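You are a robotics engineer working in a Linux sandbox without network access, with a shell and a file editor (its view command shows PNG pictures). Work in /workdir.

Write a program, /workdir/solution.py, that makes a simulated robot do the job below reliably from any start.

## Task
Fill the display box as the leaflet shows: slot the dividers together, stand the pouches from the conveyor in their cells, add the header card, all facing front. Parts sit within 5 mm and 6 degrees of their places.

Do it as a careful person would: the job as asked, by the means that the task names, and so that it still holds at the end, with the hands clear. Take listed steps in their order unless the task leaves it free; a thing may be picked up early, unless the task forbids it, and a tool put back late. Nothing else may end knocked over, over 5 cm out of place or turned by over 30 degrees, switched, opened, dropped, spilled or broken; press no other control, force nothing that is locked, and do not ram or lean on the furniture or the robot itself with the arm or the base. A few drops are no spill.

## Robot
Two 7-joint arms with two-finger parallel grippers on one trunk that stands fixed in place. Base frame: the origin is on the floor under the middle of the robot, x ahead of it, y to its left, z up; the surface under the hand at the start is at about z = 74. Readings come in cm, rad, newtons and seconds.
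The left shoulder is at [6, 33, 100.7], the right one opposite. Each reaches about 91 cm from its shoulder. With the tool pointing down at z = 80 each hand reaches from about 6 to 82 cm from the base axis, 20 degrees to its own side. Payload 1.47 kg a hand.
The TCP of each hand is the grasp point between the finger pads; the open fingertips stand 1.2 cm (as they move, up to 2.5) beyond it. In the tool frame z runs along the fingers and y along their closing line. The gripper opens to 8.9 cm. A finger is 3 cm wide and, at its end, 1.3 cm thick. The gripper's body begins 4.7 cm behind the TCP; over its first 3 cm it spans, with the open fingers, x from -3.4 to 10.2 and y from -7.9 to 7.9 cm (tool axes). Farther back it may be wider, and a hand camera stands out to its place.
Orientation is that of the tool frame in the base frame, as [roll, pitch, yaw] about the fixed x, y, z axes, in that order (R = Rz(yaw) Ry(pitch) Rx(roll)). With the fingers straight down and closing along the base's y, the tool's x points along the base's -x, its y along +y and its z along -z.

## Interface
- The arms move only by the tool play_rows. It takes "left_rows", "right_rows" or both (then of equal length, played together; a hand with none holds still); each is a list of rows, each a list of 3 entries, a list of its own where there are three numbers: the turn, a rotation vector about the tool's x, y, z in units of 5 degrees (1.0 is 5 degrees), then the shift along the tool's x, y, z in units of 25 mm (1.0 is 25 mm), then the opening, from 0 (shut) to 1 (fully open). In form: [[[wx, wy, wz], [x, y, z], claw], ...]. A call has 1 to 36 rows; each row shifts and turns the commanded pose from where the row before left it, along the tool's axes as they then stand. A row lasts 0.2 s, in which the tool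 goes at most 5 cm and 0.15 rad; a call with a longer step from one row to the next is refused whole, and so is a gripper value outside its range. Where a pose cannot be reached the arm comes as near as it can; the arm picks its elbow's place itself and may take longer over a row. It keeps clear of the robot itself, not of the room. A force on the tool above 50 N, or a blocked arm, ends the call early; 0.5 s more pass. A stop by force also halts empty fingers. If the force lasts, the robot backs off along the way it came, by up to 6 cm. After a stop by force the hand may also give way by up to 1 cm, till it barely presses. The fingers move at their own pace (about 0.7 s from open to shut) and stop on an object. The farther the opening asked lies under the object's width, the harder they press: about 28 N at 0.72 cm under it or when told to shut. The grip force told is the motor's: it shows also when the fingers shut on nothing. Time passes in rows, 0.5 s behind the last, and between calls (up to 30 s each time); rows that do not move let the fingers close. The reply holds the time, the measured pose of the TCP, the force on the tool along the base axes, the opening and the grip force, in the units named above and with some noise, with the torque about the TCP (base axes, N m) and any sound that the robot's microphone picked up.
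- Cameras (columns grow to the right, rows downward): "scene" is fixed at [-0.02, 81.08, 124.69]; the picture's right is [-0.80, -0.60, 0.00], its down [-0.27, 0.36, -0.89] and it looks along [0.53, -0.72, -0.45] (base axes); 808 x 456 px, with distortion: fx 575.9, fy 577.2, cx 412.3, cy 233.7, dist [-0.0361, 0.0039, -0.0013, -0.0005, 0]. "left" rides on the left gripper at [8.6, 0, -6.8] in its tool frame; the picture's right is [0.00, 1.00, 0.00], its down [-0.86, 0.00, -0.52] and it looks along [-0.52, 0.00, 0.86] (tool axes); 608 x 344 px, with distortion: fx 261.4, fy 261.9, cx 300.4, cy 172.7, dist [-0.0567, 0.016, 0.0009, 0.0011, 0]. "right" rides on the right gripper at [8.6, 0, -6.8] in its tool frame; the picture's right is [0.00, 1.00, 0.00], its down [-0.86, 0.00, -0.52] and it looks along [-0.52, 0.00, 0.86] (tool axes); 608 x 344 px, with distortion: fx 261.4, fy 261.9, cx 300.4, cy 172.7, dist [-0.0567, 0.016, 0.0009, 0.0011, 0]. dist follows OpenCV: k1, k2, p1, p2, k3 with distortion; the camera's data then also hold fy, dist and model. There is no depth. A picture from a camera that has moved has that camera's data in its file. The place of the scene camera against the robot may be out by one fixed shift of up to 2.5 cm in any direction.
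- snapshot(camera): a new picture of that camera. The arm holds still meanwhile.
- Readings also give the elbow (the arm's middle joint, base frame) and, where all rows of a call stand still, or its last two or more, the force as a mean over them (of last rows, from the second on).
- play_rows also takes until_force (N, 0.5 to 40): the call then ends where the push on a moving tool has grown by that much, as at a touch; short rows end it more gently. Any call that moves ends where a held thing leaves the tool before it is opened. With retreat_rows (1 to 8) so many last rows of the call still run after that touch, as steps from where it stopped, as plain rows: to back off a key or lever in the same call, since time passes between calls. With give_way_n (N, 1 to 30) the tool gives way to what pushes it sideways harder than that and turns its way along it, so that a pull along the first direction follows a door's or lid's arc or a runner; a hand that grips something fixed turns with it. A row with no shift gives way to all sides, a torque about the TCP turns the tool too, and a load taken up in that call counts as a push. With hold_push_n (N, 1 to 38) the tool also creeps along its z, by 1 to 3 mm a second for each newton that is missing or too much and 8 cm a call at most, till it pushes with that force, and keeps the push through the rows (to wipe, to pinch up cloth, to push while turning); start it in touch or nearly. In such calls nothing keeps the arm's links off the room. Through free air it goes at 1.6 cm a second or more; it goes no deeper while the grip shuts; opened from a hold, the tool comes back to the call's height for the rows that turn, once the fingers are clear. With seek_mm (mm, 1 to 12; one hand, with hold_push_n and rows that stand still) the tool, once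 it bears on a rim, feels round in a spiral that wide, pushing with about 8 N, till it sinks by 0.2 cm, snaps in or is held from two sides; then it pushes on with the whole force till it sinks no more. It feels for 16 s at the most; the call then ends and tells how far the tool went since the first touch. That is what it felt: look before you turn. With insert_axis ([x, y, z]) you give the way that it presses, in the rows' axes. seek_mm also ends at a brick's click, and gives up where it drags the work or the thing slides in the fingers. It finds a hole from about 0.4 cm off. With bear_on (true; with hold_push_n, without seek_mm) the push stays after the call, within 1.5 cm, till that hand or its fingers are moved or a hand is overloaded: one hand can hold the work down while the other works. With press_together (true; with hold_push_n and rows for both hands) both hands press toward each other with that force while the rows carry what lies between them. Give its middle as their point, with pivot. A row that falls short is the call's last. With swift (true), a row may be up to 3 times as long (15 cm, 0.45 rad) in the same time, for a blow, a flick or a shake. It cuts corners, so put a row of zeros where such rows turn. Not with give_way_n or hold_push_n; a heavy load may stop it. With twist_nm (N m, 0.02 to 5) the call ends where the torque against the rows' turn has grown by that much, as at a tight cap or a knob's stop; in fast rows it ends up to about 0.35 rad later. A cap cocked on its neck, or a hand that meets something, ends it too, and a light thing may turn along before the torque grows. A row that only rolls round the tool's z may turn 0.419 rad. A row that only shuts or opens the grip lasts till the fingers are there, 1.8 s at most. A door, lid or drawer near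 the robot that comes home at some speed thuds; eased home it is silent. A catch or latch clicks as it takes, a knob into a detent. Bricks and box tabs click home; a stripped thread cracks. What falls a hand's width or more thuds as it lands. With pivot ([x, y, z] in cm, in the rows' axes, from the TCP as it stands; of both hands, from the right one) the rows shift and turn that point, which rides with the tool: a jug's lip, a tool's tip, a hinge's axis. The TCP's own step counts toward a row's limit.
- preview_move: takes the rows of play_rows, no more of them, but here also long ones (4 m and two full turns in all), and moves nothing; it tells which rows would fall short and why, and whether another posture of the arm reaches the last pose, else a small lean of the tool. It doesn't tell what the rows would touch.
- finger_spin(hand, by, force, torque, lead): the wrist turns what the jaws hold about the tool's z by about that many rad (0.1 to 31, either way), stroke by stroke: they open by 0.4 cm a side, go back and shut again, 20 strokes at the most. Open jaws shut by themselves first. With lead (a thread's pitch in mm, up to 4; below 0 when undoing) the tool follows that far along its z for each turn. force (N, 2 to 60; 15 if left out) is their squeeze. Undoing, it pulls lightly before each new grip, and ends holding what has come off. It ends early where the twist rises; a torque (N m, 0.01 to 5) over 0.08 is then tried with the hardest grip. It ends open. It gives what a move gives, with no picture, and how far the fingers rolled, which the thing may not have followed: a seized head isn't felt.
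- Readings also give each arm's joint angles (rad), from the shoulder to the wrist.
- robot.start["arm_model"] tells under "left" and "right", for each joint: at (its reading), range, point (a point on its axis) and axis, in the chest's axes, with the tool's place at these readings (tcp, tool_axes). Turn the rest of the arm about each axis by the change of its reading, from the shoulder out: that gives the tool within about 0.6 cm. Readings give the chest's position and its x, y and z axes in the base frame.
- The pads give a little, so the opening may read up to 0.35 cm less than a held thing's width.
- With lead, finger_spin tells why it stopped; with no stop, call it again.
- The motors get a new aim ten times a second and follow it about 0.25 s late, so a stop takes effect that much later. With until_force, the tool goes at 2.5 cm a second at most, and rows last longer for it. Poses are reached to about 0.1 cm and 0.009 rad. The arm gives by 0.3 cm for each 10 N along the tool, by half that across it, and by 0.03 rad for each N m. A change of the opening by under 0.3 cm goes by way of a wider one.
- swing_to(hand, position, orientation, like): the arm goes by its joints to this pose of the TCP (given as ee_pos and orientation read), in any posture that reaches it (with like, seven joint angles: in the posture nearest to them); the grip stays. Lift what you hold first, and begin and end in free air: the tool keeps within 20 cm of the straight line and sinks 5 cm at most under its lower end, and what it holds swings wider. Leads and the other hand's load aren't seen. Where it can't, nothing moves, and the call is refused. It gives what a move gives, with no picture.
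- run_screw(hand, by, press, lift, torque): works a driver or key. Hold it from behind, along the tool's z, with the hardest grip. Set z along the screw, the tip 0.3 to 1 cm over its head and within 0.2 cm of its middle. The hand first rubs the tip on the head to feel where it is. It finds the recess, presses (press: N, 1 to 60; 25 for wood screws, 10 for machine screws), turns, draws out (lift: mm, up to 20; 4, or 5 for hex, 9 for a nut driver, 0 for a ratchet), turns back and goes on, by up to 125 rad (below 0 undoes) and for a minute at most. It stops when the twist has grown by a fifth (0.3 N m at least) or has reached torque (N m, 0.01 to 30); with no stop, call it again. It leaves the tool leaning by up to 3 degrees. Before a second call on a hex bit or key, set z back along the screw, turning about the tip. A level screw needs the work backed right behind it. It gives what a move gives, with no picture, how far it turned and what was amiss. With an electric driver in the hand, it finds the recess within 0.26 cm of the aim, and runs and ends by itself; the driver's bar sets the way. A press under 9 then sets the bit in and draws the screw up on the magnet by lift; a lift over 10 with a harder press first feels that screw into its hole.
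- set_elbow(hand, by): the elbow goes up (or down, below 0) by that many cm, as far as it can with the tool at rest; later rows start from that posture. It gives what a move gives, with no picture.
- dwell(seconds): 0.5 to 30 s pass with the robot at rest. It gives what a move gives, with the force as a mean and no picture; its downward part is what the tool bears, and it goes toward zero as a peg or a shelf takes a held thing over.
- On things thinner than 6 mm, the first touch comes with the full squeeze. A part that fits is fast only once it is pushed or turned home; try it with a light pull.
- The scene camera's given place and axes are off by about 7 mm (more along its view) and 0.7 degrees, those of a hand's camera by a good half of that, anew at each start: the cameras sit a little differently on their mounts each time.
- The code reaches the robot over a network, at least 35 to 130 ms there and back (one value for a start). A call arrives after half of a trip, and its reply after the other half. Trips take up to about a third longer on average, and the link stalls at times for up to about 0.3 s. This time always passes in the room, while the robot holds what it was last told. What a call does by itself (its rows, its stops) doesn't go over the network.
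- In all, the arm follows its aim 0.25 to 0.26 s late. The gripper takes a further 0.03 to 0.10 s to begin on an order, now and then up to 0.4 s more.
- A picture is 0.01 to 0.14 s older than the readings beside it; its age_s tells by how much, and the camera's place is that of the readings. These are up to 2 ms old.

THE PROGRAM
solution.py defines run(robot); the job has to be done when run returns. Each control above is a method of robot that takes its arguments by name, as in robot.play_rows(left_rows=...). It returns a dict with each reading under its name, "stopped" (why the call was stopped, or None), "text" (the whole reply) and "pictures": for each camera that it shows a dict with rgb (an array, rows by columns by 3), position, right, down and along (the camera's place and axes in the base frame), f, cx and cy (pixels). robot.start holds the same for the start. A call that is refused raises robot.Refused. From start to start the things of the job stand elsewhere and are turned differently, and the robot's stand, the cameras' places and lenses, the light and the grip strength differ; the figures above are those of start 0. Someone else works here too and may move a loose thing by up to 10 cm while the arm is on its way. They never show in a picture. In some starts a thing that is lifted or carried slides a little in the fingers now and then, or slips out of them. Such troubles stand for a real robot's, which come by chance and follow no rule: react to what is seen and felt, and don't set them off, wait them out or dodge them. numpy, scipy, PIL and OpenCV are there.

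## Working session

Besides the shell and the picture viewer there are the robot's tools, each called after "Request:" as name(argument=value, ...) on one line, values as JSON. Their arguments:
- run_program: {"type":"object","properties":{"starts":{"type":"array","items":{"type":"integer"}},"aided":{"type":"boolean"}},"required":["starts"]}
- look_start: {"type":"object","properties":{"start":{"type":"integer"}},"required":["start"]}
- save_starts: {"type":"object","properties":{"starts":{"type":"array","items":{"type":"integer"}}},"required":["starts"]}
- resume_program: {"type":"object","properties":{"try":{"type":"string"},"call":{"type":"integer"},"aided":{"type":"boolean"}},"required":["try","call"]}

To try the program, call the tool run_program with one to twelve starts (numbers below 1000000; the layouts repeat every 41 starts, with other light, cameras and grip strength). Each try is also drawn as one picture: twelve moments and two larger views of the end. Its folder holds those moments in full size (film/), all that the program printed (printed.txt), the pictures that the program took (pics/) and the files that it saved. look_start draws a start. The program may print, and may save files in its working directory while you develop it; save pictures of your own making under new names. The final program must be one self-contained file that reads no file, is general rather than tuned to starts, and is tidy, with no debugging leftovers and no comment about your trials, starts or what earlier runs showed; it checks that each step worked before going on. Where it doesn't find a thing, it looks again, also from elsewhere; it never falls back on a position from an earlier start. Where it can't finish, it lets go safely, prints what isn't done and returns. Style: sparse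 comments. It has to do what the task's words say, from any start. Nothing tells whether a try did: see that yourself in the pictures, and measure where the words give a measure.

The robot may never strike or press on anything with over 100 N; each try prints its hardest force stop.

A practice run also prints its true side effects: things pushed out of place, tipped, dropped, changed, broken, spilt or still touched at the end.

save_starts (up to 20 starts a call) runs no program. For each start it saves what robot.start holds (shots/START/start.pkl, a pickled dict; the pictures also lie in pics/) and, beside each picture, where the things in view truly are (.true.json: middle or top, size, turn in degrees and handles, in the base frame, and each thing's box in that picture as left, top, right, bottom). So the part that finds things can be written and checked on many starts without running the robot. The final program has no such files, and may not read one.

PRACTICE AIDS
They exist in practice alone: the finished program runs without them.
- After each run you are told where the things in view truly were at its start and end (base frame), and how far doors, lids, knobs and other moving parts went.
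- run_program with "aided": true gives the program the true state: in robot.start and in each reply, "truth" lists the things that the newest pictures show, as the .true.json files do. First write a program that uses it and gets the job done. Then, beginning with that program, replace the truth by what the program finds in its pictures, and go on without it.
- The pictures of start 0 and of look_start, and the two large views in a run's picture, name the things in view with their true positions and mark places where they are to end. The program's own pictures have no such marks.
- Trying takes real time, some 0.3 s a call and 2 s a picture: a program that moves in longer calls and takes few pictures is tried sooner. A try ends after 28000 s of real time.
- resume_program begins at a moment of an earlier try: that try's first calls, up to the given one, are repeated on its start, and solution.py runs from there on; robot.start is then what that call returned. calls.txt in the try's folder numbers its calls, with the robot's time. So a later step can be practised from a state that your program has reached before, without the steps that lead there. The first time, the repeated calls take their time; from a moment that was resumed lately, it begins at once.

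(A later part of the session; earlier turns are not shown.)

```bash
cd /workdir; cat src/d_arm.py; cat src/e_plan.py
```

```text
# A pose is [x, y, z, yaw, tilt, lean]: fingers down, turned by yaw, tilted about the closing line, leant across it.
def attitude(poses):
    poses = np.asarray(poses, float)
    angles = np.stack([poses[..., -3], -poses[..., -1], 180 + poses[..., -2]], -1)
    return Rot.from_euler("ZXY", angles.reshape(-1, 3), degrees=True).as_matrix().reshape(angles.shape + (3,))


def raised(pose, height):
    return pose + [0, 0, height, 0, 0, 0]


def backed(pose, distance):
    return np.concatenate([pose[..., :3] - attitude(pose)[..., 2] * distance, pose[..., 3:]], -1)


def between(a, b, step, spin):
    """Poses from a, not included, to b."""
    n = int(max(1, np.ceil(np.linalg.norm(b[:3] - a[:3]) / step), np.ceil(np.abs(b[3:] - a[3:]).sum() / spin)))
    return a + (b - a) * np.arange(1, n + 1)[:, None] / n


class Arm:
    def __init__(self, robot, name):
        self.robot, self.name, self.last = robot, name, robot.start
        self.side = 1 if name == "left" else -1
        self.opening, self.mount = FULL_OPEN, np.zeros(6)
        self.load, self.hold, self.held_width, self.release = None, None, 0, FULL_OPEN
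        model = robot.start["arm_model"][name]
        shoulder, elbow, wrist = (np.array(model["point"][k]) for k in (0, 3, 5))
        hand, along = model["tcp"] - wrist, unit(np.array(model["tool_axes"][2]))
        self.shoulder = shoulder + robot.start["chest position"]
        self.upper, self.fore = np.linalg.norm(elbow - shoulder), np.linalg.norm(wrist - elbow)
        self.crank = np.arccos(abs(unit(wrist - elbow) @ model["axis"][4]))
        self.hand_length, self.hand_offset = hand @ along, np.linalg.norm(np.cross(hand, along))
        p, R = self.frame()
        self.camera = (robot.start["pictures"][name]["position"] - p) @ R
        self.rest = np.array([36, self.side * 56, 110, 180 + self.side * 30, 0, 0], float)
        self.aim_here()

    def read(self, key):
        return np.array(self.last[f"{self.name}_{key}"], float)

    def roll(self):
        return self.side * np.degrees(self.read("joint angles")[6])

    def frame(self):
        return self.read("ee_pos"), Rot.from_euler("xyz", self.read("orientation")).as_matrix()

    def bearing(self, p):
        return np.degrees(np.arctan2(p[..., 1] - self.shoulder[1], p[..., 0] - self.shoulder[0]))

    def poses(self, p, R, near=None):
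        """As poses, with the yaw that the wrist's range allows, or the one nearest to near."""
        yaw, tilt, lean = np.degrees([np.arctan2(-R[..., 0, 1], R[..., 1, 1]), np.arctan2(R[..., 2, 0], -R[..., 2, 2]),
                                      -np.arcsin(np.clip(R[..., 2, 1], -1, 1))])
        near = self.bearing(p) + 180 if near is None else near
        return np.concatenate([p, np.stack([near + wrap(yaw - near), tilt, lean], -1)], -1)

    def measured(self):
        return self.poses(*self.frame(), self.aim[3])

    def aim_here(self):
        self.aim = self.poses(*self.frame())
        self.aim[3] += 360 * np.round((self.roll() - self.posture(self.aim)[1]) / 360)

    def posture(self, poses):
        """With the elbow up: the reach left over, the wrist's roll and its bend."""
        def dot(a, b):
            return (a * b).sum(-1, keepdims=True)

        R = attitude(poses)
        x, z = R[..., 0], R[..., 2]
        forearm = base = poses[..., :3] - self.hand_length * z - self.shoulder
        for _ in range(3):
            out = unit(forearm - z * dot(forearm, z))
            line = base - self.hand_offset * out
            span, line = np.sqrt(dot(line, line)), unit(line)
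            cosine = (span ** 2 + self.fore ** 2 - self.upper ** 2) / (2 * span * self.fore)
            dip = np.arccos(np.clip(cosine, -1, 1)) + self.crank
            forearm = np.cos(dip) * line - np.sin(dip) * unit(UP - line * line[..., 2:])
        roll = np.degrees(np.arctan2(dot(np.cross(x, out), z), dot(x, out)))[..., 0]
        level = poses[..., 3] - 180 - self.bearing(poses)
        bend = np.degrees(np.arccos(np.clip(dot(forearm, z), -1, 1)))[..., 0]
        return self.upper + self.fore - span[..., 0], level + wrap(roll - level), bend

    def strain(self, poses):
        """Below 0 where the arm can take the pose; below -3 where it does so with ease."""
        spare, roll, bend = self.posture(poses)
        ahead = np.minimum(poses[..., 0], backed(poses, self.hand_length)[..., 0] + 6)
        return np.max([1.5 - spare, spare - 47.5, 22.5 - ahead, (np.abs(roll) - 160) / 6, (15 - bend) / 4, (bend - 150) / 6], axis=0)

    def effort(self, poses, rise=3):
        """How hard the arm finds it to work at these poses and to draw back or up from them; inf where it can't."""
        strain = self.strain(np.array([poses, backed(poses, 4), raised(poses, rise)]))
        down = -attitude(poses)[..., 2, 2]
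        return np.where((strain.max(0) < 0) & (down > 0.25), 0.5 * np.maximum(strain + 3, 0).sum(0) + 2 * (1 - down), np.inf)

    def play(self, poses, **options):
        """One call. Steers by what was measured; false if it was stopped or fell short."""
        rows = []
        for a, b in zip([self.aim, *poses], poses):
            R = attitude(a)
            rows.append([(Rot.from_matrix(R.T @ attitude(b)).as_rotvec(degrees=True) / 5).tolist(),
                         ((b - a)[:3] @ R / 2.5).tolist(), self.opening / FULL_OPEN])
        self.last = self.robot.play_rows(**{f"{self.name}_rows": rows}, **options)
        off = self.measured() - poses[-1]
        off[3] = wrap(off[3])
        arrived = not self.last["stopped"] and np.abs(off[:3]).max() < 0.9 and np.abs(off[3:]).max() < 2.5
        if arrived:
            self.aim = poses[-1] + 0.6 * off
        else:
            self.aim_here()
        return arrived

    def move(self, *goals, step=4.0, spin=8.0, **options):
        """Along straight legs, with still rows at each corner."""
        poses = [pose for a, b in zip([self.aim, *goals], goals) for pose in (*between(a, b, step, spin), b, b)][:-2]
        return all(self.play(poses[i:i + 36], **options) and not self.has_lost() for i in range(0, len(poses), 36))

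    def settle(self, goal, within=0.08):
        for _ in range(3):
            off = np.abs(self.measured() - goal)
            if off[:3].max() < within and off[3:].max() < within * 4:
                break
            self.move(goal)

    def is_wound(self):
        """Whether the shoulder has drifted into a twisted posture that cramps the arm."""
        return abs(self.read("joint angles")[2]) > 1.2

    def unwind(self):
        like = np.radians([-self.side * self.bearing(self.aim), -17, 0, 115, 0, 86, self.side * self.posture(self.aim)[1]])
        with contextlib.suppress(self.robot.Refused):
            self.last = self.robot.swing_to(hand=self.name, position=self.read("ee_pos").tolist(),
                                            orientation=self.read("orientation").tolist(), like=like.tolist())
        self.aim_here()

    def grip(self, opening):
        self.opening = opening
        self.play([self.aim])
        return float(self.read("width"))

    def is_pinching(self):
        return self.held_width < 0.8

    def has_lost(self):
        return self.load is not None and (self.read("width") < max(0.1, self.held_width - 1.5)
                                          or "left the tool" in str(self.last["stopped"]))

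    def solid(self):
        p, R = self.frame()
        wrist, elbow = p - self.hand_length * R[:, 2], self.read("elbow")
        axes = np.linalg.svd([elbow - wrist])[2].T
        forearm = Blocks.spanning((-self.fore / 2 - 6, self.fore / 2 + 6, -7, 7, -7, 7)).placed((wrist + elbow) / 2, axes)
        return Blocks.joined([hand_blocks(float(self.read("width"))).placed(p, R), forearm])
MARGIN = 1.3


def clearance(blocks, poses, obstacles):
    poses = np.reshape(poses, (-1, 6))
    return blocks.room(poses[:, :3], attitude(poses), obstacles)


class Router:
    """Free ways for the hand's blocks from start to end. toll(points) makes some places dearer."""

    def __init__(self, arm, start, end, blocks, obstacles, toll=None):
        self.arm, self.ends, self.blocks, self.obstacles = arm, np.array([start, end]), blocks, obstacles
        self.room = clearance(blocks, self.ends, obstacles)
        self.strain = max(0, arm.strain(self.ends).max() + 0.3)
        self.toll = toll or (lambda points: np.ones(points.shape[:-1]))
        self.grace = 0

    def allows(self, poses, gaps):
        """Within the grace distance of an end that is itself tight, the way may be as tight."""
        away = np.linalg.norm(poses[..., None, :3] - self.ends[:, :3], axis=-1)
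        needed = self.room - 0.1 + np.clip(0.3 - self.room, 0, 0.3 * away) + 0.2 * np.maximum(away - self.grace, 0)
        ok = gaps >= np.minimum(needed.min(-1), MARGIN)
        if ok.any():
            ok[ok] = self.arm.strain(poses[ok]) <= self.strain
        return ok

    def is_free(self, a, b):
        poses = between(a, b, 1.2, 5)
        return self.allows(poses, clearance(self.blocks, poses, self.obstacles)).all()

    def free_points(self, ticks, angles):
        points = lattice(ticks)
        gaps = self.blocks.placed(np.zeros(3), attitude(angles)).gap_field(self.obstacles, ticks)
        return self.allows(np.concatenate([points, np.broadcast_to(angles, points.shape)], -1), gaps)

    def cheapest(self, spare):
        """Through a grid: at the first attitude, then turning on the spot, then at the last one."""
        low, high = self.ends[:, :3].min(0) - [spare + 4, spare, 0], self.ends[:, :3].max(0) + [spare / 2, spare, spare + 4]
        ticks = [np.union1d(np.arange(low[k] + 0.01, high[k], 1.7), self.ends[:, k]) for k in range(3)]
        points = lattice(ticks)
        free = np.array([self.free_points(ticks, end[3:]) for end in self.ends])
        nodes = np.full(free.shape, -1)
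        nodes[free] = np.arange(free.sum())
        poses = np.concatenate([np.c_[points[f], np.tile(end[3:], (f.sum(), 1))] for f, end in zip(free, self.ends)])
        turning = free[:, ::2, ::2, ::2].all(0)
        for pose in between(np.r_[0, 0, 0, self.ends[0, 3:]], np.r_[0, 0, 0, self.ends[1, 3:]], 1, 15)[:-1]:
            turning &= self.free_points([t[::2] for t in ticks], pose[3:])
        links = [nodes[:, ::2, ::2, ::2][:, turning]]
        for step in list(itertools.product((-1, 0, 1), repeat=3))[:13]:
            pair = np.array([nodes[(..., *(slice(max(s * d, 0), min(s * d, 0) or None) for d in step))] for s in (1, -1)])
            links.append(pair[:, (pair >= 0).all(0)])
        a, b = np.concatenate(links, 1)
        costs = np.linalg.norm(poses[a, :3] - poses[b, :3], axis=1) * self.toll(poses[:, :3])[a] + 1e-3
        first, node = (nodes[(e, *(np.searchsorted(ticks[k], self.ends[e, k]) for k in range(3)))] for e in (0, 1))
        before = dijkstra(coo_matrix((costs, (a, b)), (len(poses),) * 2), False, first, return_predecessors=True)[1]
        path = []
        while node >= 0:
            path.insert(0, node)
            node = before[node]
        return poses[path] if path[:1] == [first] else None

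    def price(self, poses):
        return np.linalg.norm(np.diff(poses[:, :3], axis=0), axis=1) @ self.toll(poses[1:, :3])

    def corners(self):
        """The way as a few straight legs, or None."""
        level = [raised(end, self.ends[:, 2].max() + 0.8 - end[2]) for end in self.ends]
        for self.grace, way in itertools.product((2.5, 9), (self.ends, [self.ends[0], *level, self.ends[1]])):
            if all(map(self.is_free, way, way[1:])):
                return list(way[1:])
        for self.grace, spare in ((2.5, 9), (9, 9), (9, 22)):
            path = self.cheapest(spare)
            if path is not None:
                break
        else:
            return None
        corners, i = [], 0
        while i < len(path) - 1:
            i = next((j for j in range(len(path) - 1, i + 1, -1)
                      if self.price(np.vstack([path[i], between(path[i], path[j], 1.7, 360)])) < 1.1 * self.price(path[i:j + 1]) + 1
                      and self.is_free(path[i], path[j])), i + 1)
            corners.append(path[i])
        return corners


def viewpoints(arm, thing, distances, obstacles, screens, unlike, rng):
    """Poses from which the arm's camera shows the thing well, and not as the pictures in unlike do: (merit, pose)."""
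    n = 700
    R = attitude(np.c_[rng.uniform(0, 360, n), rng.uniform(-28, 30, n), np.zeros(n)])
    sight = unit(np.c_[np.full(n, -0.35), rng.uniform(-0.7, 0.7, n), np.ones(n)]) * rng.uniform(*distances, (n, 1))
    poses = arm.poses(thing.p - (R @ (arm.camera + sight)[..., None])[..., 0], R)
    poses = poses[(arm.strain(poses) < -0.5) & (arm.posture(poses)[0] < 40)]
    if len(poses):
        poses = poses[clearance(hand_blocks(FULL_OPEN), poses, obstacles) > MARGIN + 0.3]
    if not len(poses):
        return []
    R = attitude(poses)
    eyes = poses[:, :3] + R @ arm.camera
    k = rng.permutation(len(thing.point))[:48]
    rays = thing.world(thing.point[k]) - eyes[:, None]
    distance, rays = np.linalg.norm(rays, axis=2), unit(rays)
    q = rays @ R
    framed = (q[..., 0] < -0.02 * q[..., 2]) & (q[..., 0] > -0.78 * q[..., 2]) & (np.abs(q[..., 1]) < q[..., 2] - 0.4 * q[..., 0])
    shown = framed & (screens.hit(eyes[:, None], rays) > distance - 0.9)
    size = shown * thing.area[k] * np.maximum(-(rays * (thing.normal[k] @ thing.R.T)).sum(2), 0) / distance
    merit = np.log(size.sum(1) + 1e-3) + 4 * framed.mean(1) - 0.15 * np.maximum(arm.strain(poses) + 3, 0)
    merit -= 0.01 * np.linalg.norm(poses[:, :3] - arm.aim[:3], axis=1) + 0.002 * np.abs(poses[:, 3:] - arm.aim[3:]).sum(1)
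    for picture in unlike:
        merit -= 2 * np.exp(-(1 - unit(eyes - thing.p) @ unit(picture.frame()[0] - thing.p)) / 0.15)
    return [(merit[k], poses[k]) for k in np.argsort(-merit)[:5]]


class Grasps:
    """Ways to grip a part, from rows of (the tool's pose in the part's frame as it comes, the same once it holds, cost).

    width: what the fingers then hold. openings: those to come with. plunge: how much deeper to go, till the fingertips touch.
    """

    def __init__(self, rows, width, openings, plunge=0.0):
        self.p, self.R, self.held_p, self.held_R, self.cost = map(np.array, zip(*((*a, *b, cost) for a, b, cost in rows)))
        self.width, self.openings, self.plunge = width, openings, plunge

    def __getitem__(self, k):
        some = copy.copy(self)
        some.p, some.R, some.held_p, some.held_R, some.cost = (a[k] for a in (self.p, self.R, self.held_p, self.held_R, self.cost))
        return some

    def frames(self, p, R):
        return p + (R @ self.p[..., None])[..., 0], R @ self.R

    def poses(self, arm, p, R):
        return arm.poses(*self.frames(p, R))

    def opening(self, p, R, obstacles, margin=0.2):
        """For each, the widest opening with which the hand can come to the part there; 0 if there is none."""
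        p, R = self.frames(p, R)
        widest = np.zeros(len(p))
        left = np.flatnonzero(hand_blocks(self.width).room(p, R, obstacles) > margin - 0.18)
        for width in sorted(self.openings, reverse=True):
            k = left[widest[left] == 0]
            for back in (0, 2, 4):
                k = k[hand_blocks(width).room(p[k] - back * R[k, :, 2], R[k], obstacles) > margin]
            widest[k] = width
        return widest


def pinch(point, inward, tilt, yaw, depth, skew=0):
    """The tool's pose with its fingers on both faces, that deep over the edge at point, as it comes and once it holds.

    inward is an angle from down. Fingers that come askew to the faces swing the part into line as they lift it.
    """
    edge = turn("x", inward)
    half = (depth - np.sin(np.radians(abs(tilt)))) / 2
    frames = [edge @ turn("y", angle) @ attitude([yaw, tilt, 0]) for angle in (skew, 0)]
    return [(point - edge @ UP * half + R[:, 2] * (half / np.cos(np.radians(tilt)) - finger_tip(0)), R) for R in frames]


@functools.lru_cache(None)
def top_pinches(kind):
    """The grasps with which a part goes into its place."""
    pouch, half = kind == "pouch", make_part(kind).half
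    sides = (0, -1.7, 1.7) if pouch else np.arange(-2, 3) * ROW_PITCH
    rows = [(*pinch(np.array([0, y, half[2]]), 0, tilt, yaw, depth), 0.05 * abs(tilt) + 2 * bool(y) + 0.1 * abs(y) + 3 - depth)
            for y, tilt, yaw, depth in itertools.product(sides, range(-35, 36, 5), (90, 270), (1.55,) if pouch else (3.2, 1.9))
            if abs(y) < half[1] - 1.5]
    return Grasps(rows, 0.3, (3.5, 2.2) if pouch else (2.0, 1.4))


def edge_pinches(thing, skew, depths, openings):
    """The fingers on both faces: anywhere round a card's edge, or on a pouch's seal."""
    _, y, z = thing.half
    if thing.kind == "pouch":
        spots = [((0, s * y, z + 0.1), -90 * s) for s in (-1, 1)] + [((0, s * (y - 0.6), z), 0) for s in (-1, 1)]
    else:
        spots = [((0, u, s * z), 90 - 90 * s) for s in (-1, 1) for u in np.linspace(0.8 - y, y - 0.8, int(1.6 * y))]
        spots += [((0, s * y, v), -90 * s) for s in (-1, 1) for v in np.linspace(0.8 - z, z - 0.8, int(z))]
    tilts = range(-30, 31, 15) if skew else range(-60, 61, 15)
    rows = [(*pinch(np.array(point), inward, tilt, yaw, depth, angle), 0.03 * abs(tilt) + 0.1 * np.linalg.norm(point) + 3 - depth + skew / 15)
            for (point, inward), tilt, yaw, depth, angle in itertools.product(spots, tilts, (90, 270), depths, {skew, -skew})]
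    return Grasps(rows, 0.3, openings)


def clamps(width, closing, spots, depths, openings, plunge=0.0):
    """The fingers on two opposite sides of a part that is that wide along its closing axis, from all round."""
    base = {"x": turn("z", 90), "y": EYE3, "z": turn("x", 90)}[closing]
    rows = []
    for spot, depth, flip, angle in itertools.product(spots, depths, (0, 180), range(0, 360, 15)):
        R = base @ turn("y", angle) @ turn("z", flip)
        pose = spot + R[:, 2] * (depth - finger_tip(width)), R
        if not plunge or abs(R[0, 2]) > (0.99 if depth < 0.5 else 0.7):
            rows.append((pose, pose, 3 - depth + 0.1 * np.linalg.norm(spot)))
    return Grasps(rows, width, openings, plunge)


@functools.lru_cache(None)
def rescue_grasps(kind):
    """Sets of grasps for a part that has fallen."""
    thing = make_part(kind)
    if kind == "pouch":
        sets = [edge_pinches(thing, 0, (1.7,), (3.5, 2.2, 1.4)), edge_pinches(thing, 25, (1.7,), (3.5, 2.4)),
                clamps(4.7, "y", [z * UP for z in (-3, -1, 1)], (0.5, 0.9, 1.8), (FULL_OPEN, 7.8)),
                clamps(3.2, "x", [-3.2 * UP], (0.4, 1.5), (5.5, 4.4))]
    else:
        sets = [edge_pinches(thing, 0, (3, 1.7, 0.55), (3.5, 2.2, 1.4)), edge_pinches(thing, 17, (2,), (3.5, 2.0)),
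                edge_pinches(thing, 32, (2,), (3.5, 2.5)), edge_pinches(thing, 47, (2.4,), (4.2, 3.3))]
    if "divider" in kind:
        spots = [y * EYE3[1] for y in np.linspace(1 - thing.half[1], thing.half[1] - 1, 11)]
        sets.append(clamps(2 * thing.half[2], "z", spots, (-0.35, 0.3, 1.2), (6.8, 6.2), 0.8))
    return [grasps[wrist_blocks(grasps.width).room(grasps.p, grasps.R, thing.blocks) > 0.3] for grasps in sets]
```

```bash
cd /workdir; cat src/f_job.py
```

```text
class Stuck(Exception):
    """The job can't go on."""


CALIBRATION_POSES = [(0, -3, 18, 90, 0), (0, 8, 21, 90, 5), (-2, 0, 23, 180, 22), (0, -8, 21, 270, 5), (0, 3, 18, 270, 0)]


class Workplace:
    """What stands where, and the arms that go and look."""

    def __init__(self, robot):
        self.robot, self.rng = robot, np.random.default_rng(0)
        self.arms = [Arm(robot, "left"), Arm(robot, "right")]
        self.arm = None
        self.box, self.fixtures = make_box(), make_fixtures()
        self.bench, _, self.panel = self.fixtures
        self.cards = [make_divider(kind) for kind in ("long divider", "short divider") for _ in range(2)] + [make_header()]
        self.pouches = [make_pouch(flavour) for flavour in FLAVOURS for _ in range(3)]
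        self.unsurveyed = Blocks.spanning((10.5, 25.5, -62, 52, 0, 17), (4, 8, 17, 44, 0, 19), (-7, 7, 17, 44, 0, 6.5),
                                          (-5, 5, -35, -19, 0, 6.5))
        self.strayed, self.grips = [], 0

    def others(self, thing=None):
        return [t for t in (self.box, *self.fixtures, *self.cards, *self.pouches) if t is not thing and t.p is not None]

    def partner(self, arm):
        return self.arms[arm is self.arms[0]]

    def holder(self):
        return next((arm for arm in self.arms if arm.load), None)

    def surroundings(self, thing, hands=()):
        """All but the thing, with those of these hands that hold something."""
        return Blocks.joined([t.solid() for t in self.others(thing)] + [arm.solid() for arm in hands if arm.load])

    def obstacles(self, arm, but=None):
        sets = [self.surroundings(but), self.partner(arm).solid()]
        if self.box.p is not None:
            sets.append(self.unsurveyed.placed(self.bench.p, self.bench.R))
        return Blocks.joined(sets)

    def picture_of(self, arm, shot):
        fingers = finger_blocks(float(arm.read("width"))).placed(*arm.frame())
        return Picture(shot, arm.mount, Blocks.joined([fingers, self.partner(arm).solid()]))

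    def snap(self, arm, subject=None):
        """A new picture; other pouches that it doesn't show where they should be are noted."""
        picture = self.picture_of(arm, self.robot.snapshot(camera=arm.name)["pictures"][arm.name])
        for pouch in self.pouches:
            if pouch.p is not None and pouch not in (subject, *(a.load for a in self.arms)) and pouch not in self.strayed:
                due, share = agreement(pouch, [picture], self.others(pouch))
                if due > 500 and share < 0.3:
                    self.strayed.append(pouch)
        return picture

    def travel(self, arm, goal):
        """Takes the empty hand to the goal."""
        def go(to):
            blocks = Blocks.joined([hand_blocks(arm.opening), finger_blocks(float(arm.read("width")))])
            corners = Router(arm, arm.aim, to, blocks, self.obstacles(arm)).corners()
            return corners and arm.move(*corners)

        for _ in range(3):
            if arm.is_wound():
                if go(arm.rest):
                    arm.unwind()
            elif abs(arm.roll() - arm.posture(arm.aim)[1]) > 14 and clearance(hand_blocks(arm.opening), arm.aim, self.obstacles(arm)) > 1:
                arm.last = self.robot.set_elbow(hand=arm.name, by=30 if arm.read("elbow")[2] > arm.shoulder[2] - 10 else 50)
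            arrived = go(goal)
            if arrived or arrived is None:
                return bool(arrived)
        return False

    def park(self, arm):
        if np.linalg.norm(arm.aim[:3] - arm.rest[:3]) > 3 and not self.travel(arm, arm.rest):
            raise Stuck(f"the {arm.name} arm can't get out of the way")

    def use(self, arm):
        self.arm = arm
        if self.partner(arm).load is None:
            self.park(self.partner(arm))

    def let_go(self, arm):
        arm.load = None
        arm.grip(arm.release)
        arm.move(backed(arm.aim, 4.5), step=1.5)

    def look(self, thing, unlike=(), distances=None, arms=None):
        """Goes where the thing shows well and takes a picture. Gives a list with that picture, if any."""
        distances = distances or (19, 17 + 1.5 * thing.radius)
        screens = self.surroundings(thing, self.arms)
        options = []
        for arm in arms or [arm for arm in self.arms if not arm.load]:
            obstacles = Blocks.joined([screens, thing.solid(), self.unsurveyed.placed(self.bench.p, self.bench.R)])
            options += [(merit - 0.5 * (arm is not self.arm), pose, arm)
                        for merit, pose in viewpoints(arm, thing, distances, obstacles, screens, unlike, self.rng)]
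        for _, pose, arm in sorted(options, key=lambda option: -option[0]):
            self.use(arm)
            arm.opening = FULL_OPEN
            if self.travel(arm, pose):
                return [self.snap(arm, thing)]
        return []

    def find_box(self):
        pictures = [self.picture_of(arm, self.robot.start["pictures"][arm.name]) for arm in self.arms]
        lookouts = [(arm, [x, arm.side * y, 114, 180, 30, 0]) for x, y in ((38, 22), (50, 35)) for arm in self.arms]
        while True:
            R = turn("z", self.rng.uniform(-40, 40, 3000))
            found = Evidence(self.box, pictures, []).search(
                R, np.full(len(R), TABLE), lambda p: np.hypot(p[:, 0] - 45, p[:, 1]) < 45, [1.5, 1.5, 0, 0, 0, 8], self.rng)
            if found:
                _, self.box.p, self.box.R = found[0]
                due, share = agreement(self.box, pictures, [])
                if due > 6000 and share > 0.9:
                    return self.fit_box(pictures, [2, 2, 0.003, 0.003, 0.003, 5])
            self.box.p = None
            if not lookouts:
                raise Stuck("the box is not in sight")
            arm, pose = lookouts.pop(0)
            self.travel(arm, np.array(pose, float))
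            pictures.append(self.snap(arm))

    def fit_box(self, pictures, slack, **options):
        """Fits the box; what is in it goes along, and during the survey so does the bench. Gives the share of edges that agree."""
        parts = [t for t in self.others(self.box) if t not in self.fixtures]
        inside = [(t, self.box.local(t.p), self.box.R.T @ t.R) for t in parts if t.done]
        share = refine(self.box, pictures, parts, slack, **options)
        for thing, p, R in inside:
            thing.p, thing.R = self.box.world(p), self.box.R @ R
        for fixture in [self.panel] if self.grips else self.fixtures:
            fixture.p, fixture.R = self.box.p, self.box.R
        return share

    def track_box(self, arm):
        """The box has play between its stops, and a knock can lift it out of them."""
        pictures = [self.snap(arm)]
        if self.fit_box(pictures, [0.04, 0.04, 0.002, 0.002, 0.002, 0.1], reaches=(3, 2.5)) < 0.5:
            pose = arm.aim
            for shift in ([0, 5, 5, 0, 0, 0], [0, -5, 5, 0, 0, 0]):
                arm.move(raised(pose, 3), pose + shift, until_force=8)
                pictures.append(self.snap(arm))
            arm.move(raised(pose, 3), until_force=8)
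            self.fit_box(pictures, [1, 1, 0.3, 1.5, 1.5, 3], reaches=(30, 20, 14, 8, 4, 2.5))

    def calibrate(self, arm):
        """Pictures of the box from all round, which tell how this camera sits on its mount."""
        self.use(arm)
        arm.opening, pictures = FULL_OPEN, []
        for x, y, z, yaw, tilt in CALIBRATION_POSES[::arm.side]:
            pose = arm.poses(self.box.world(np.array([x, y, z])), self.box.R @ attitude([yaw, tilt, 0]))
            while arm.strain(pose) > -1.5 and pose[0] > 25:
                pose[:2] += unit(arm.shoulder[:2] - pose[:2])
            if self.travel(arm, pose):
                pictures.append(self.snap(arm))
        return pictures

    def survey(self):
        """Finds the box, the cameras' corrections and every part."""
        self.find_box()
        stations = {self.arms[1]: [(18, -12), (18, -40), (0, -27)], self.arms[0]: [(18, 13), (18, 38), (-1, 30)]}
        boxed, pictures = [], []
        for arm in stations:
            boxed += self.calibrate(arm)
            share = self.fit_box(boxed, [1, 1, 0.003, 0.003, 0.003, 2], mounts=[a.mount for a in self.arms], reaches=(14, 8, 4, 2.5, 2.5))
            if share < 0.6:
                raise Stuck("the box can't be measured")
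            pictures += self.scan(stations[arm], [], [arm])
        pictures += [boxed[k] for k in (1, 3, -4, -2)]
        for _ in range(3):
            for thing in self.cards[::-1][:1] + self.cards[:4] + self.pouches:
                if thing.p is None:
                    self.find_delivered(thing, pictures)
            missing = [t for t in self.cards + self.pouches if t.p is None]
            if not missing:
                self.unsurveyed = Blocks.spanning()
                return
            for arm in stations:
                pictures += self.scan(stations[arm], pictures, [arm])
        raise Stuck(f"a {missing[0].name} is not in sight")

    def scan(self, spots, unlike, arms=None):
        """A wide picture of each spot (x, y in the bench's frame)."""
        probe, pictures = make_pouch("red"), []
        for x, y in spots:
            probe.p = self.bench.world(np.array([x, y, 5.5 + BELT_TOP * (x > 12)]))
            probe.R = turn("y", 60)
            pictures += self.look(probe, unlike, (30, 36), arms)
        return pictures

    def find_delivered(self, thing, pictures):
        """Finds a pouch that stands on the belt, or a card that stands in a rack."""
        def within(p):
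            x, y = self.box.local(p)[:, :2].T
            return (np.abs(x - BELT_MIDDLE) < 7) & (np.abs(y) < 70) if pouch else (np.abs(x) < 11) & (np.abs(np.abs(y) - 35) < 17)

        pouch, n = thing.kind == "pouch", 2500
        R = self.box.R @ turn("z", self.rng.uniform(-180, 180, n) if pouch else self.rng.normal(0, 2, n))
        level = self.box.p[2] + (BELT_TOP if pouch else RACK_FLOOR)
        freedom = [1, 1, 0, 0, 0, 30] if pouch else [0.8, 1.5, 0, 0, 0, 2]
        evidence = Evidence(thing, pictures, self.others(thing))
        for _, thing.p, thing.R in evidence.search(R, np.full(n, level), within, freedom, self.rng, keep=5)[:2]:
            if self.confirm(thing, pictures, thing.play):
                return
        thing.p = None

    def confirm(self, thing, pictures, slack):
        """Fits a pose that is about right, turns the part round if its print or slots say so, and tells whether all agrees."""
        others = self.others(thing)
        if self.blends_in(thing):
            p, R, scores = Evidence(thing, pictures, others).climb(
                np.tile(thing.p, (3, 1)), np.tile(thing.R, (3, 1, 1)), [0.3, 0.3, 0.3, 3, 3, 3], self.rng)
            thing.p, thing.R = p[scores.argmax()], R[scores.argmax()]
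            return scores.max() > 30 + 10 * len(pictures)
        edges = refine(thing, pictures, others, slack)
        if thing.kind == "pouch":
            R, match = thing.R, likelihood(thing, pictures, others)
            thing.R = R @ turn("z", 180)
            if likelihood(thing, pictures, others) < match + 50:
                thing.R = R
        elif "divider" in thing.kind and slots_shown(thing, pictures) < -0.8:
            thing.R = thing.R @ turn("y", 180)
        due, share = agreement(thing, pictures, others)
        return due > 150 and share > 0.62 and edges > 0.4

    def has_stayed(self, thing, picture):
        """Whether a picture from straight above the part still shows it where it was."""
        others = self.others(thing)
        due, share = agreement(thing, [picture], others)
        if self.in_box(thing) or not self.is_standing(thing):
            return due < 300 or share > 0.4
        shifts = lattice([np.linspace(-3, 3, 9)] * 2 + [[0]]).reshape(-1, 3)
        scores = Evidence(thing, [picture], others).score(thing.p + shifts, np.tile(thing.R, (len(shifts), 1, 1)))
        return due < 300 or share > 0.55 and scores[np.linalg.norm(shifts, axis=1) < 1.2].max() > scores.max() - 1

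    def locate(self, thing):
        """Looks closely at where the part should be, and searches if it isn't there. Gives the pictures."""
        before, pictures = (thing.p, thing.R), []
        if thing in self.strayed:
            self.strayed.remove(thing)
        if thing.fallen:
            return self.hunt(thing, pictures)
        for _ in range(2):
            pictures += self.look(thing, pictures)
        if self.is_standing(thing) and self.confirm(thing, pictures, thing.play):
            return pictures
        thing.p, thing.R = before
        if self.pin_down(thing, pictures, before[1]):
            return pictures
        thing.p, thing.R = before
        return self.hunt(thing, pictures)

    def in_box(self, thing):
        return (np.abs(self.box.local(thing.p)[:2]) < [8, 13]).all()

    def blends_in(self, thing):
        """Whether the part is plain card with the box's card behind it."""
        return "divider" in thing.kind and self.in_box(thing) and self.box.local(thing.p)[2] < RIM + 4

    def level_under(self, thing):
        """The height of what an upright part would stand on there."""
        x, y, _ = self.bench.local(thing.p)
        racked = thing.kind != "pouch" and abs(x) < 7 and 20 < abs(y) < 38
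        return FLOOR if self.in_box(thing) else BELT_TOP if abs(x - BELT_MIDDLE) < 6 else RACK_FLOOR if racked else 0

    def is_standing(self, thing):
        upright = thing.R[2, 2] > (0.9999 if thing.kind == "pouch" else 0.99)
        return upright and abs(thing.p[2] - thing.half[2] - TABLE - self.level_under(thing)) < 0.3 and not self.holder()

    def hunt(self, thing, pictures):
        """Searches for a part, lying or standing, in widening circles round its last known place."""
        last, thing.fallen = (thing.p, thing.R), False
        x, y, z = self.bench.local(thing.p)
        rounds = [[(x, y)] * 2, [(x, y - 14), (x, y + 14), (x - 12, y), (x + 10, y)],
                  [(u, v) for u in (20, -2) for v in (-45, -15, 15, 45)]]
        for spots in rounds:
            thing.p = None
            self.unsurveyed = Blocks.spanning((x - 12, x + 12, y - 12, y + 12, 0, min(z + thing.half[2], 18)))
            for spot in spots:
                pictures = pictures + self.scan([spot], pictures[-2:])
            self.unsurveyed = Blocks.spanning()
            for score, thing.p, thing.R in self.search(thing, pictures, last)[:2]:
                if score < 12:
                    break
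                close = self.look(thing)
                close += self.look(thing, close)
                if self.blends_in(thing):
                    guess = score, thing.p, thing.R
                    _, thing.p, thing.R = (self.search(thing, close + pictures[-3:], guess[1:]) + [guess])[0]
                if self.pin_down(thing, close + pictures[-3:], last[1]):
                    self.strayed = [t for t in self.strayed if t is not thing]
                    return close
                pictures = pictures + close
        thing.p, thing.R = last
        raise Stuck(f"a {thing.name} is not in sight")

    def search(self, thing, pictures, last):
        def within(p):
            return ((self.bench.local(p) > [TABLE_EDGE, -65, -1]) & (self.bench.local(p) < [45, 65, 7.5 + thing.half[2]])).all(1)

        def prior(p):
            return -np.clip(4 * (np.linalg.norm((p - last[0])[:, :2], axis=1) - 5), 0, 40) * (thing.kind != "pouch")

        n, rng = 3000, self.rng
        lying = turn("y", rng.choice([-1, 1], n) * (99 if thing.kind == "pouch" else 90))
        R = np.concatenate([turn("z", rng.uniform(0, 360, n)), turn("z", rng.uniform(0, 360, n)) @ lying,
                            Rot.random(n, rng).as_matrix(), last[1] @ spun(rng.normal(0, 4, (n // 3, 3)))])
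        levels = TABLE + rng.choice([0, 0, FLOOR, BELT_TOP, BELT_TOP, RACK_TOP], len(R))
        evidence = Evidence(thing, pictures, self.others(thing), prior)
        return evidence.search(rng.permutation(R), levels, within, [1, 1, 1, 14, 14, 14], rng)

    def pin_down(self, thing, pictures, likely):
        """Settles which way round a roughly found part is and fits it; tells whether all agrees."""
        evidence = Evidence(thing, pictures, self.others(thing))
        R = np.array([thing.R @ spun(180 * axis) for axis in (np.zeros(3), *EYE3)] * 2)
        p, R, scores = evidence.climb(np.tile(thing.p, (8, 1)), R, [0.9, 0.9, 0.9, 12, 12, 12], self.rng, rounds=20)
        thing.p, thing.R = p[scores.argmax()], R[scores.argmax()]
        if "divider" in thing.kind and thing.R[:, 2] @ likely[:, 2] < -0.5:
            thing.R = thing.R @ turn("y", 180)
        if not self.confirm(thing, pictures, ANYHOW):
            return False
        standing = TABLE + self.level_under(thing) + thing.half[2]
        if thing.R[2, 2] > 0.996 and abs(thing.p[2] - standing) < 0.5 and not self.holder():
            thing.p[2], thing.R = standing, turn("z", np.degrees(np.arctan2(thing.R[1, 0], thing.R[0, 0])))
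            return self.confirm(thing, pictures, thing.play)
        borne = self.holder() or thing.blocks.room(thing.p - 0.5 * UP, thing.R, self.surroundings(thing))[0] < 0.1
        return bool(borne) and thing.blocks.room(thing.p, thing.R, self.bench.solid())[0] > -0.8
```

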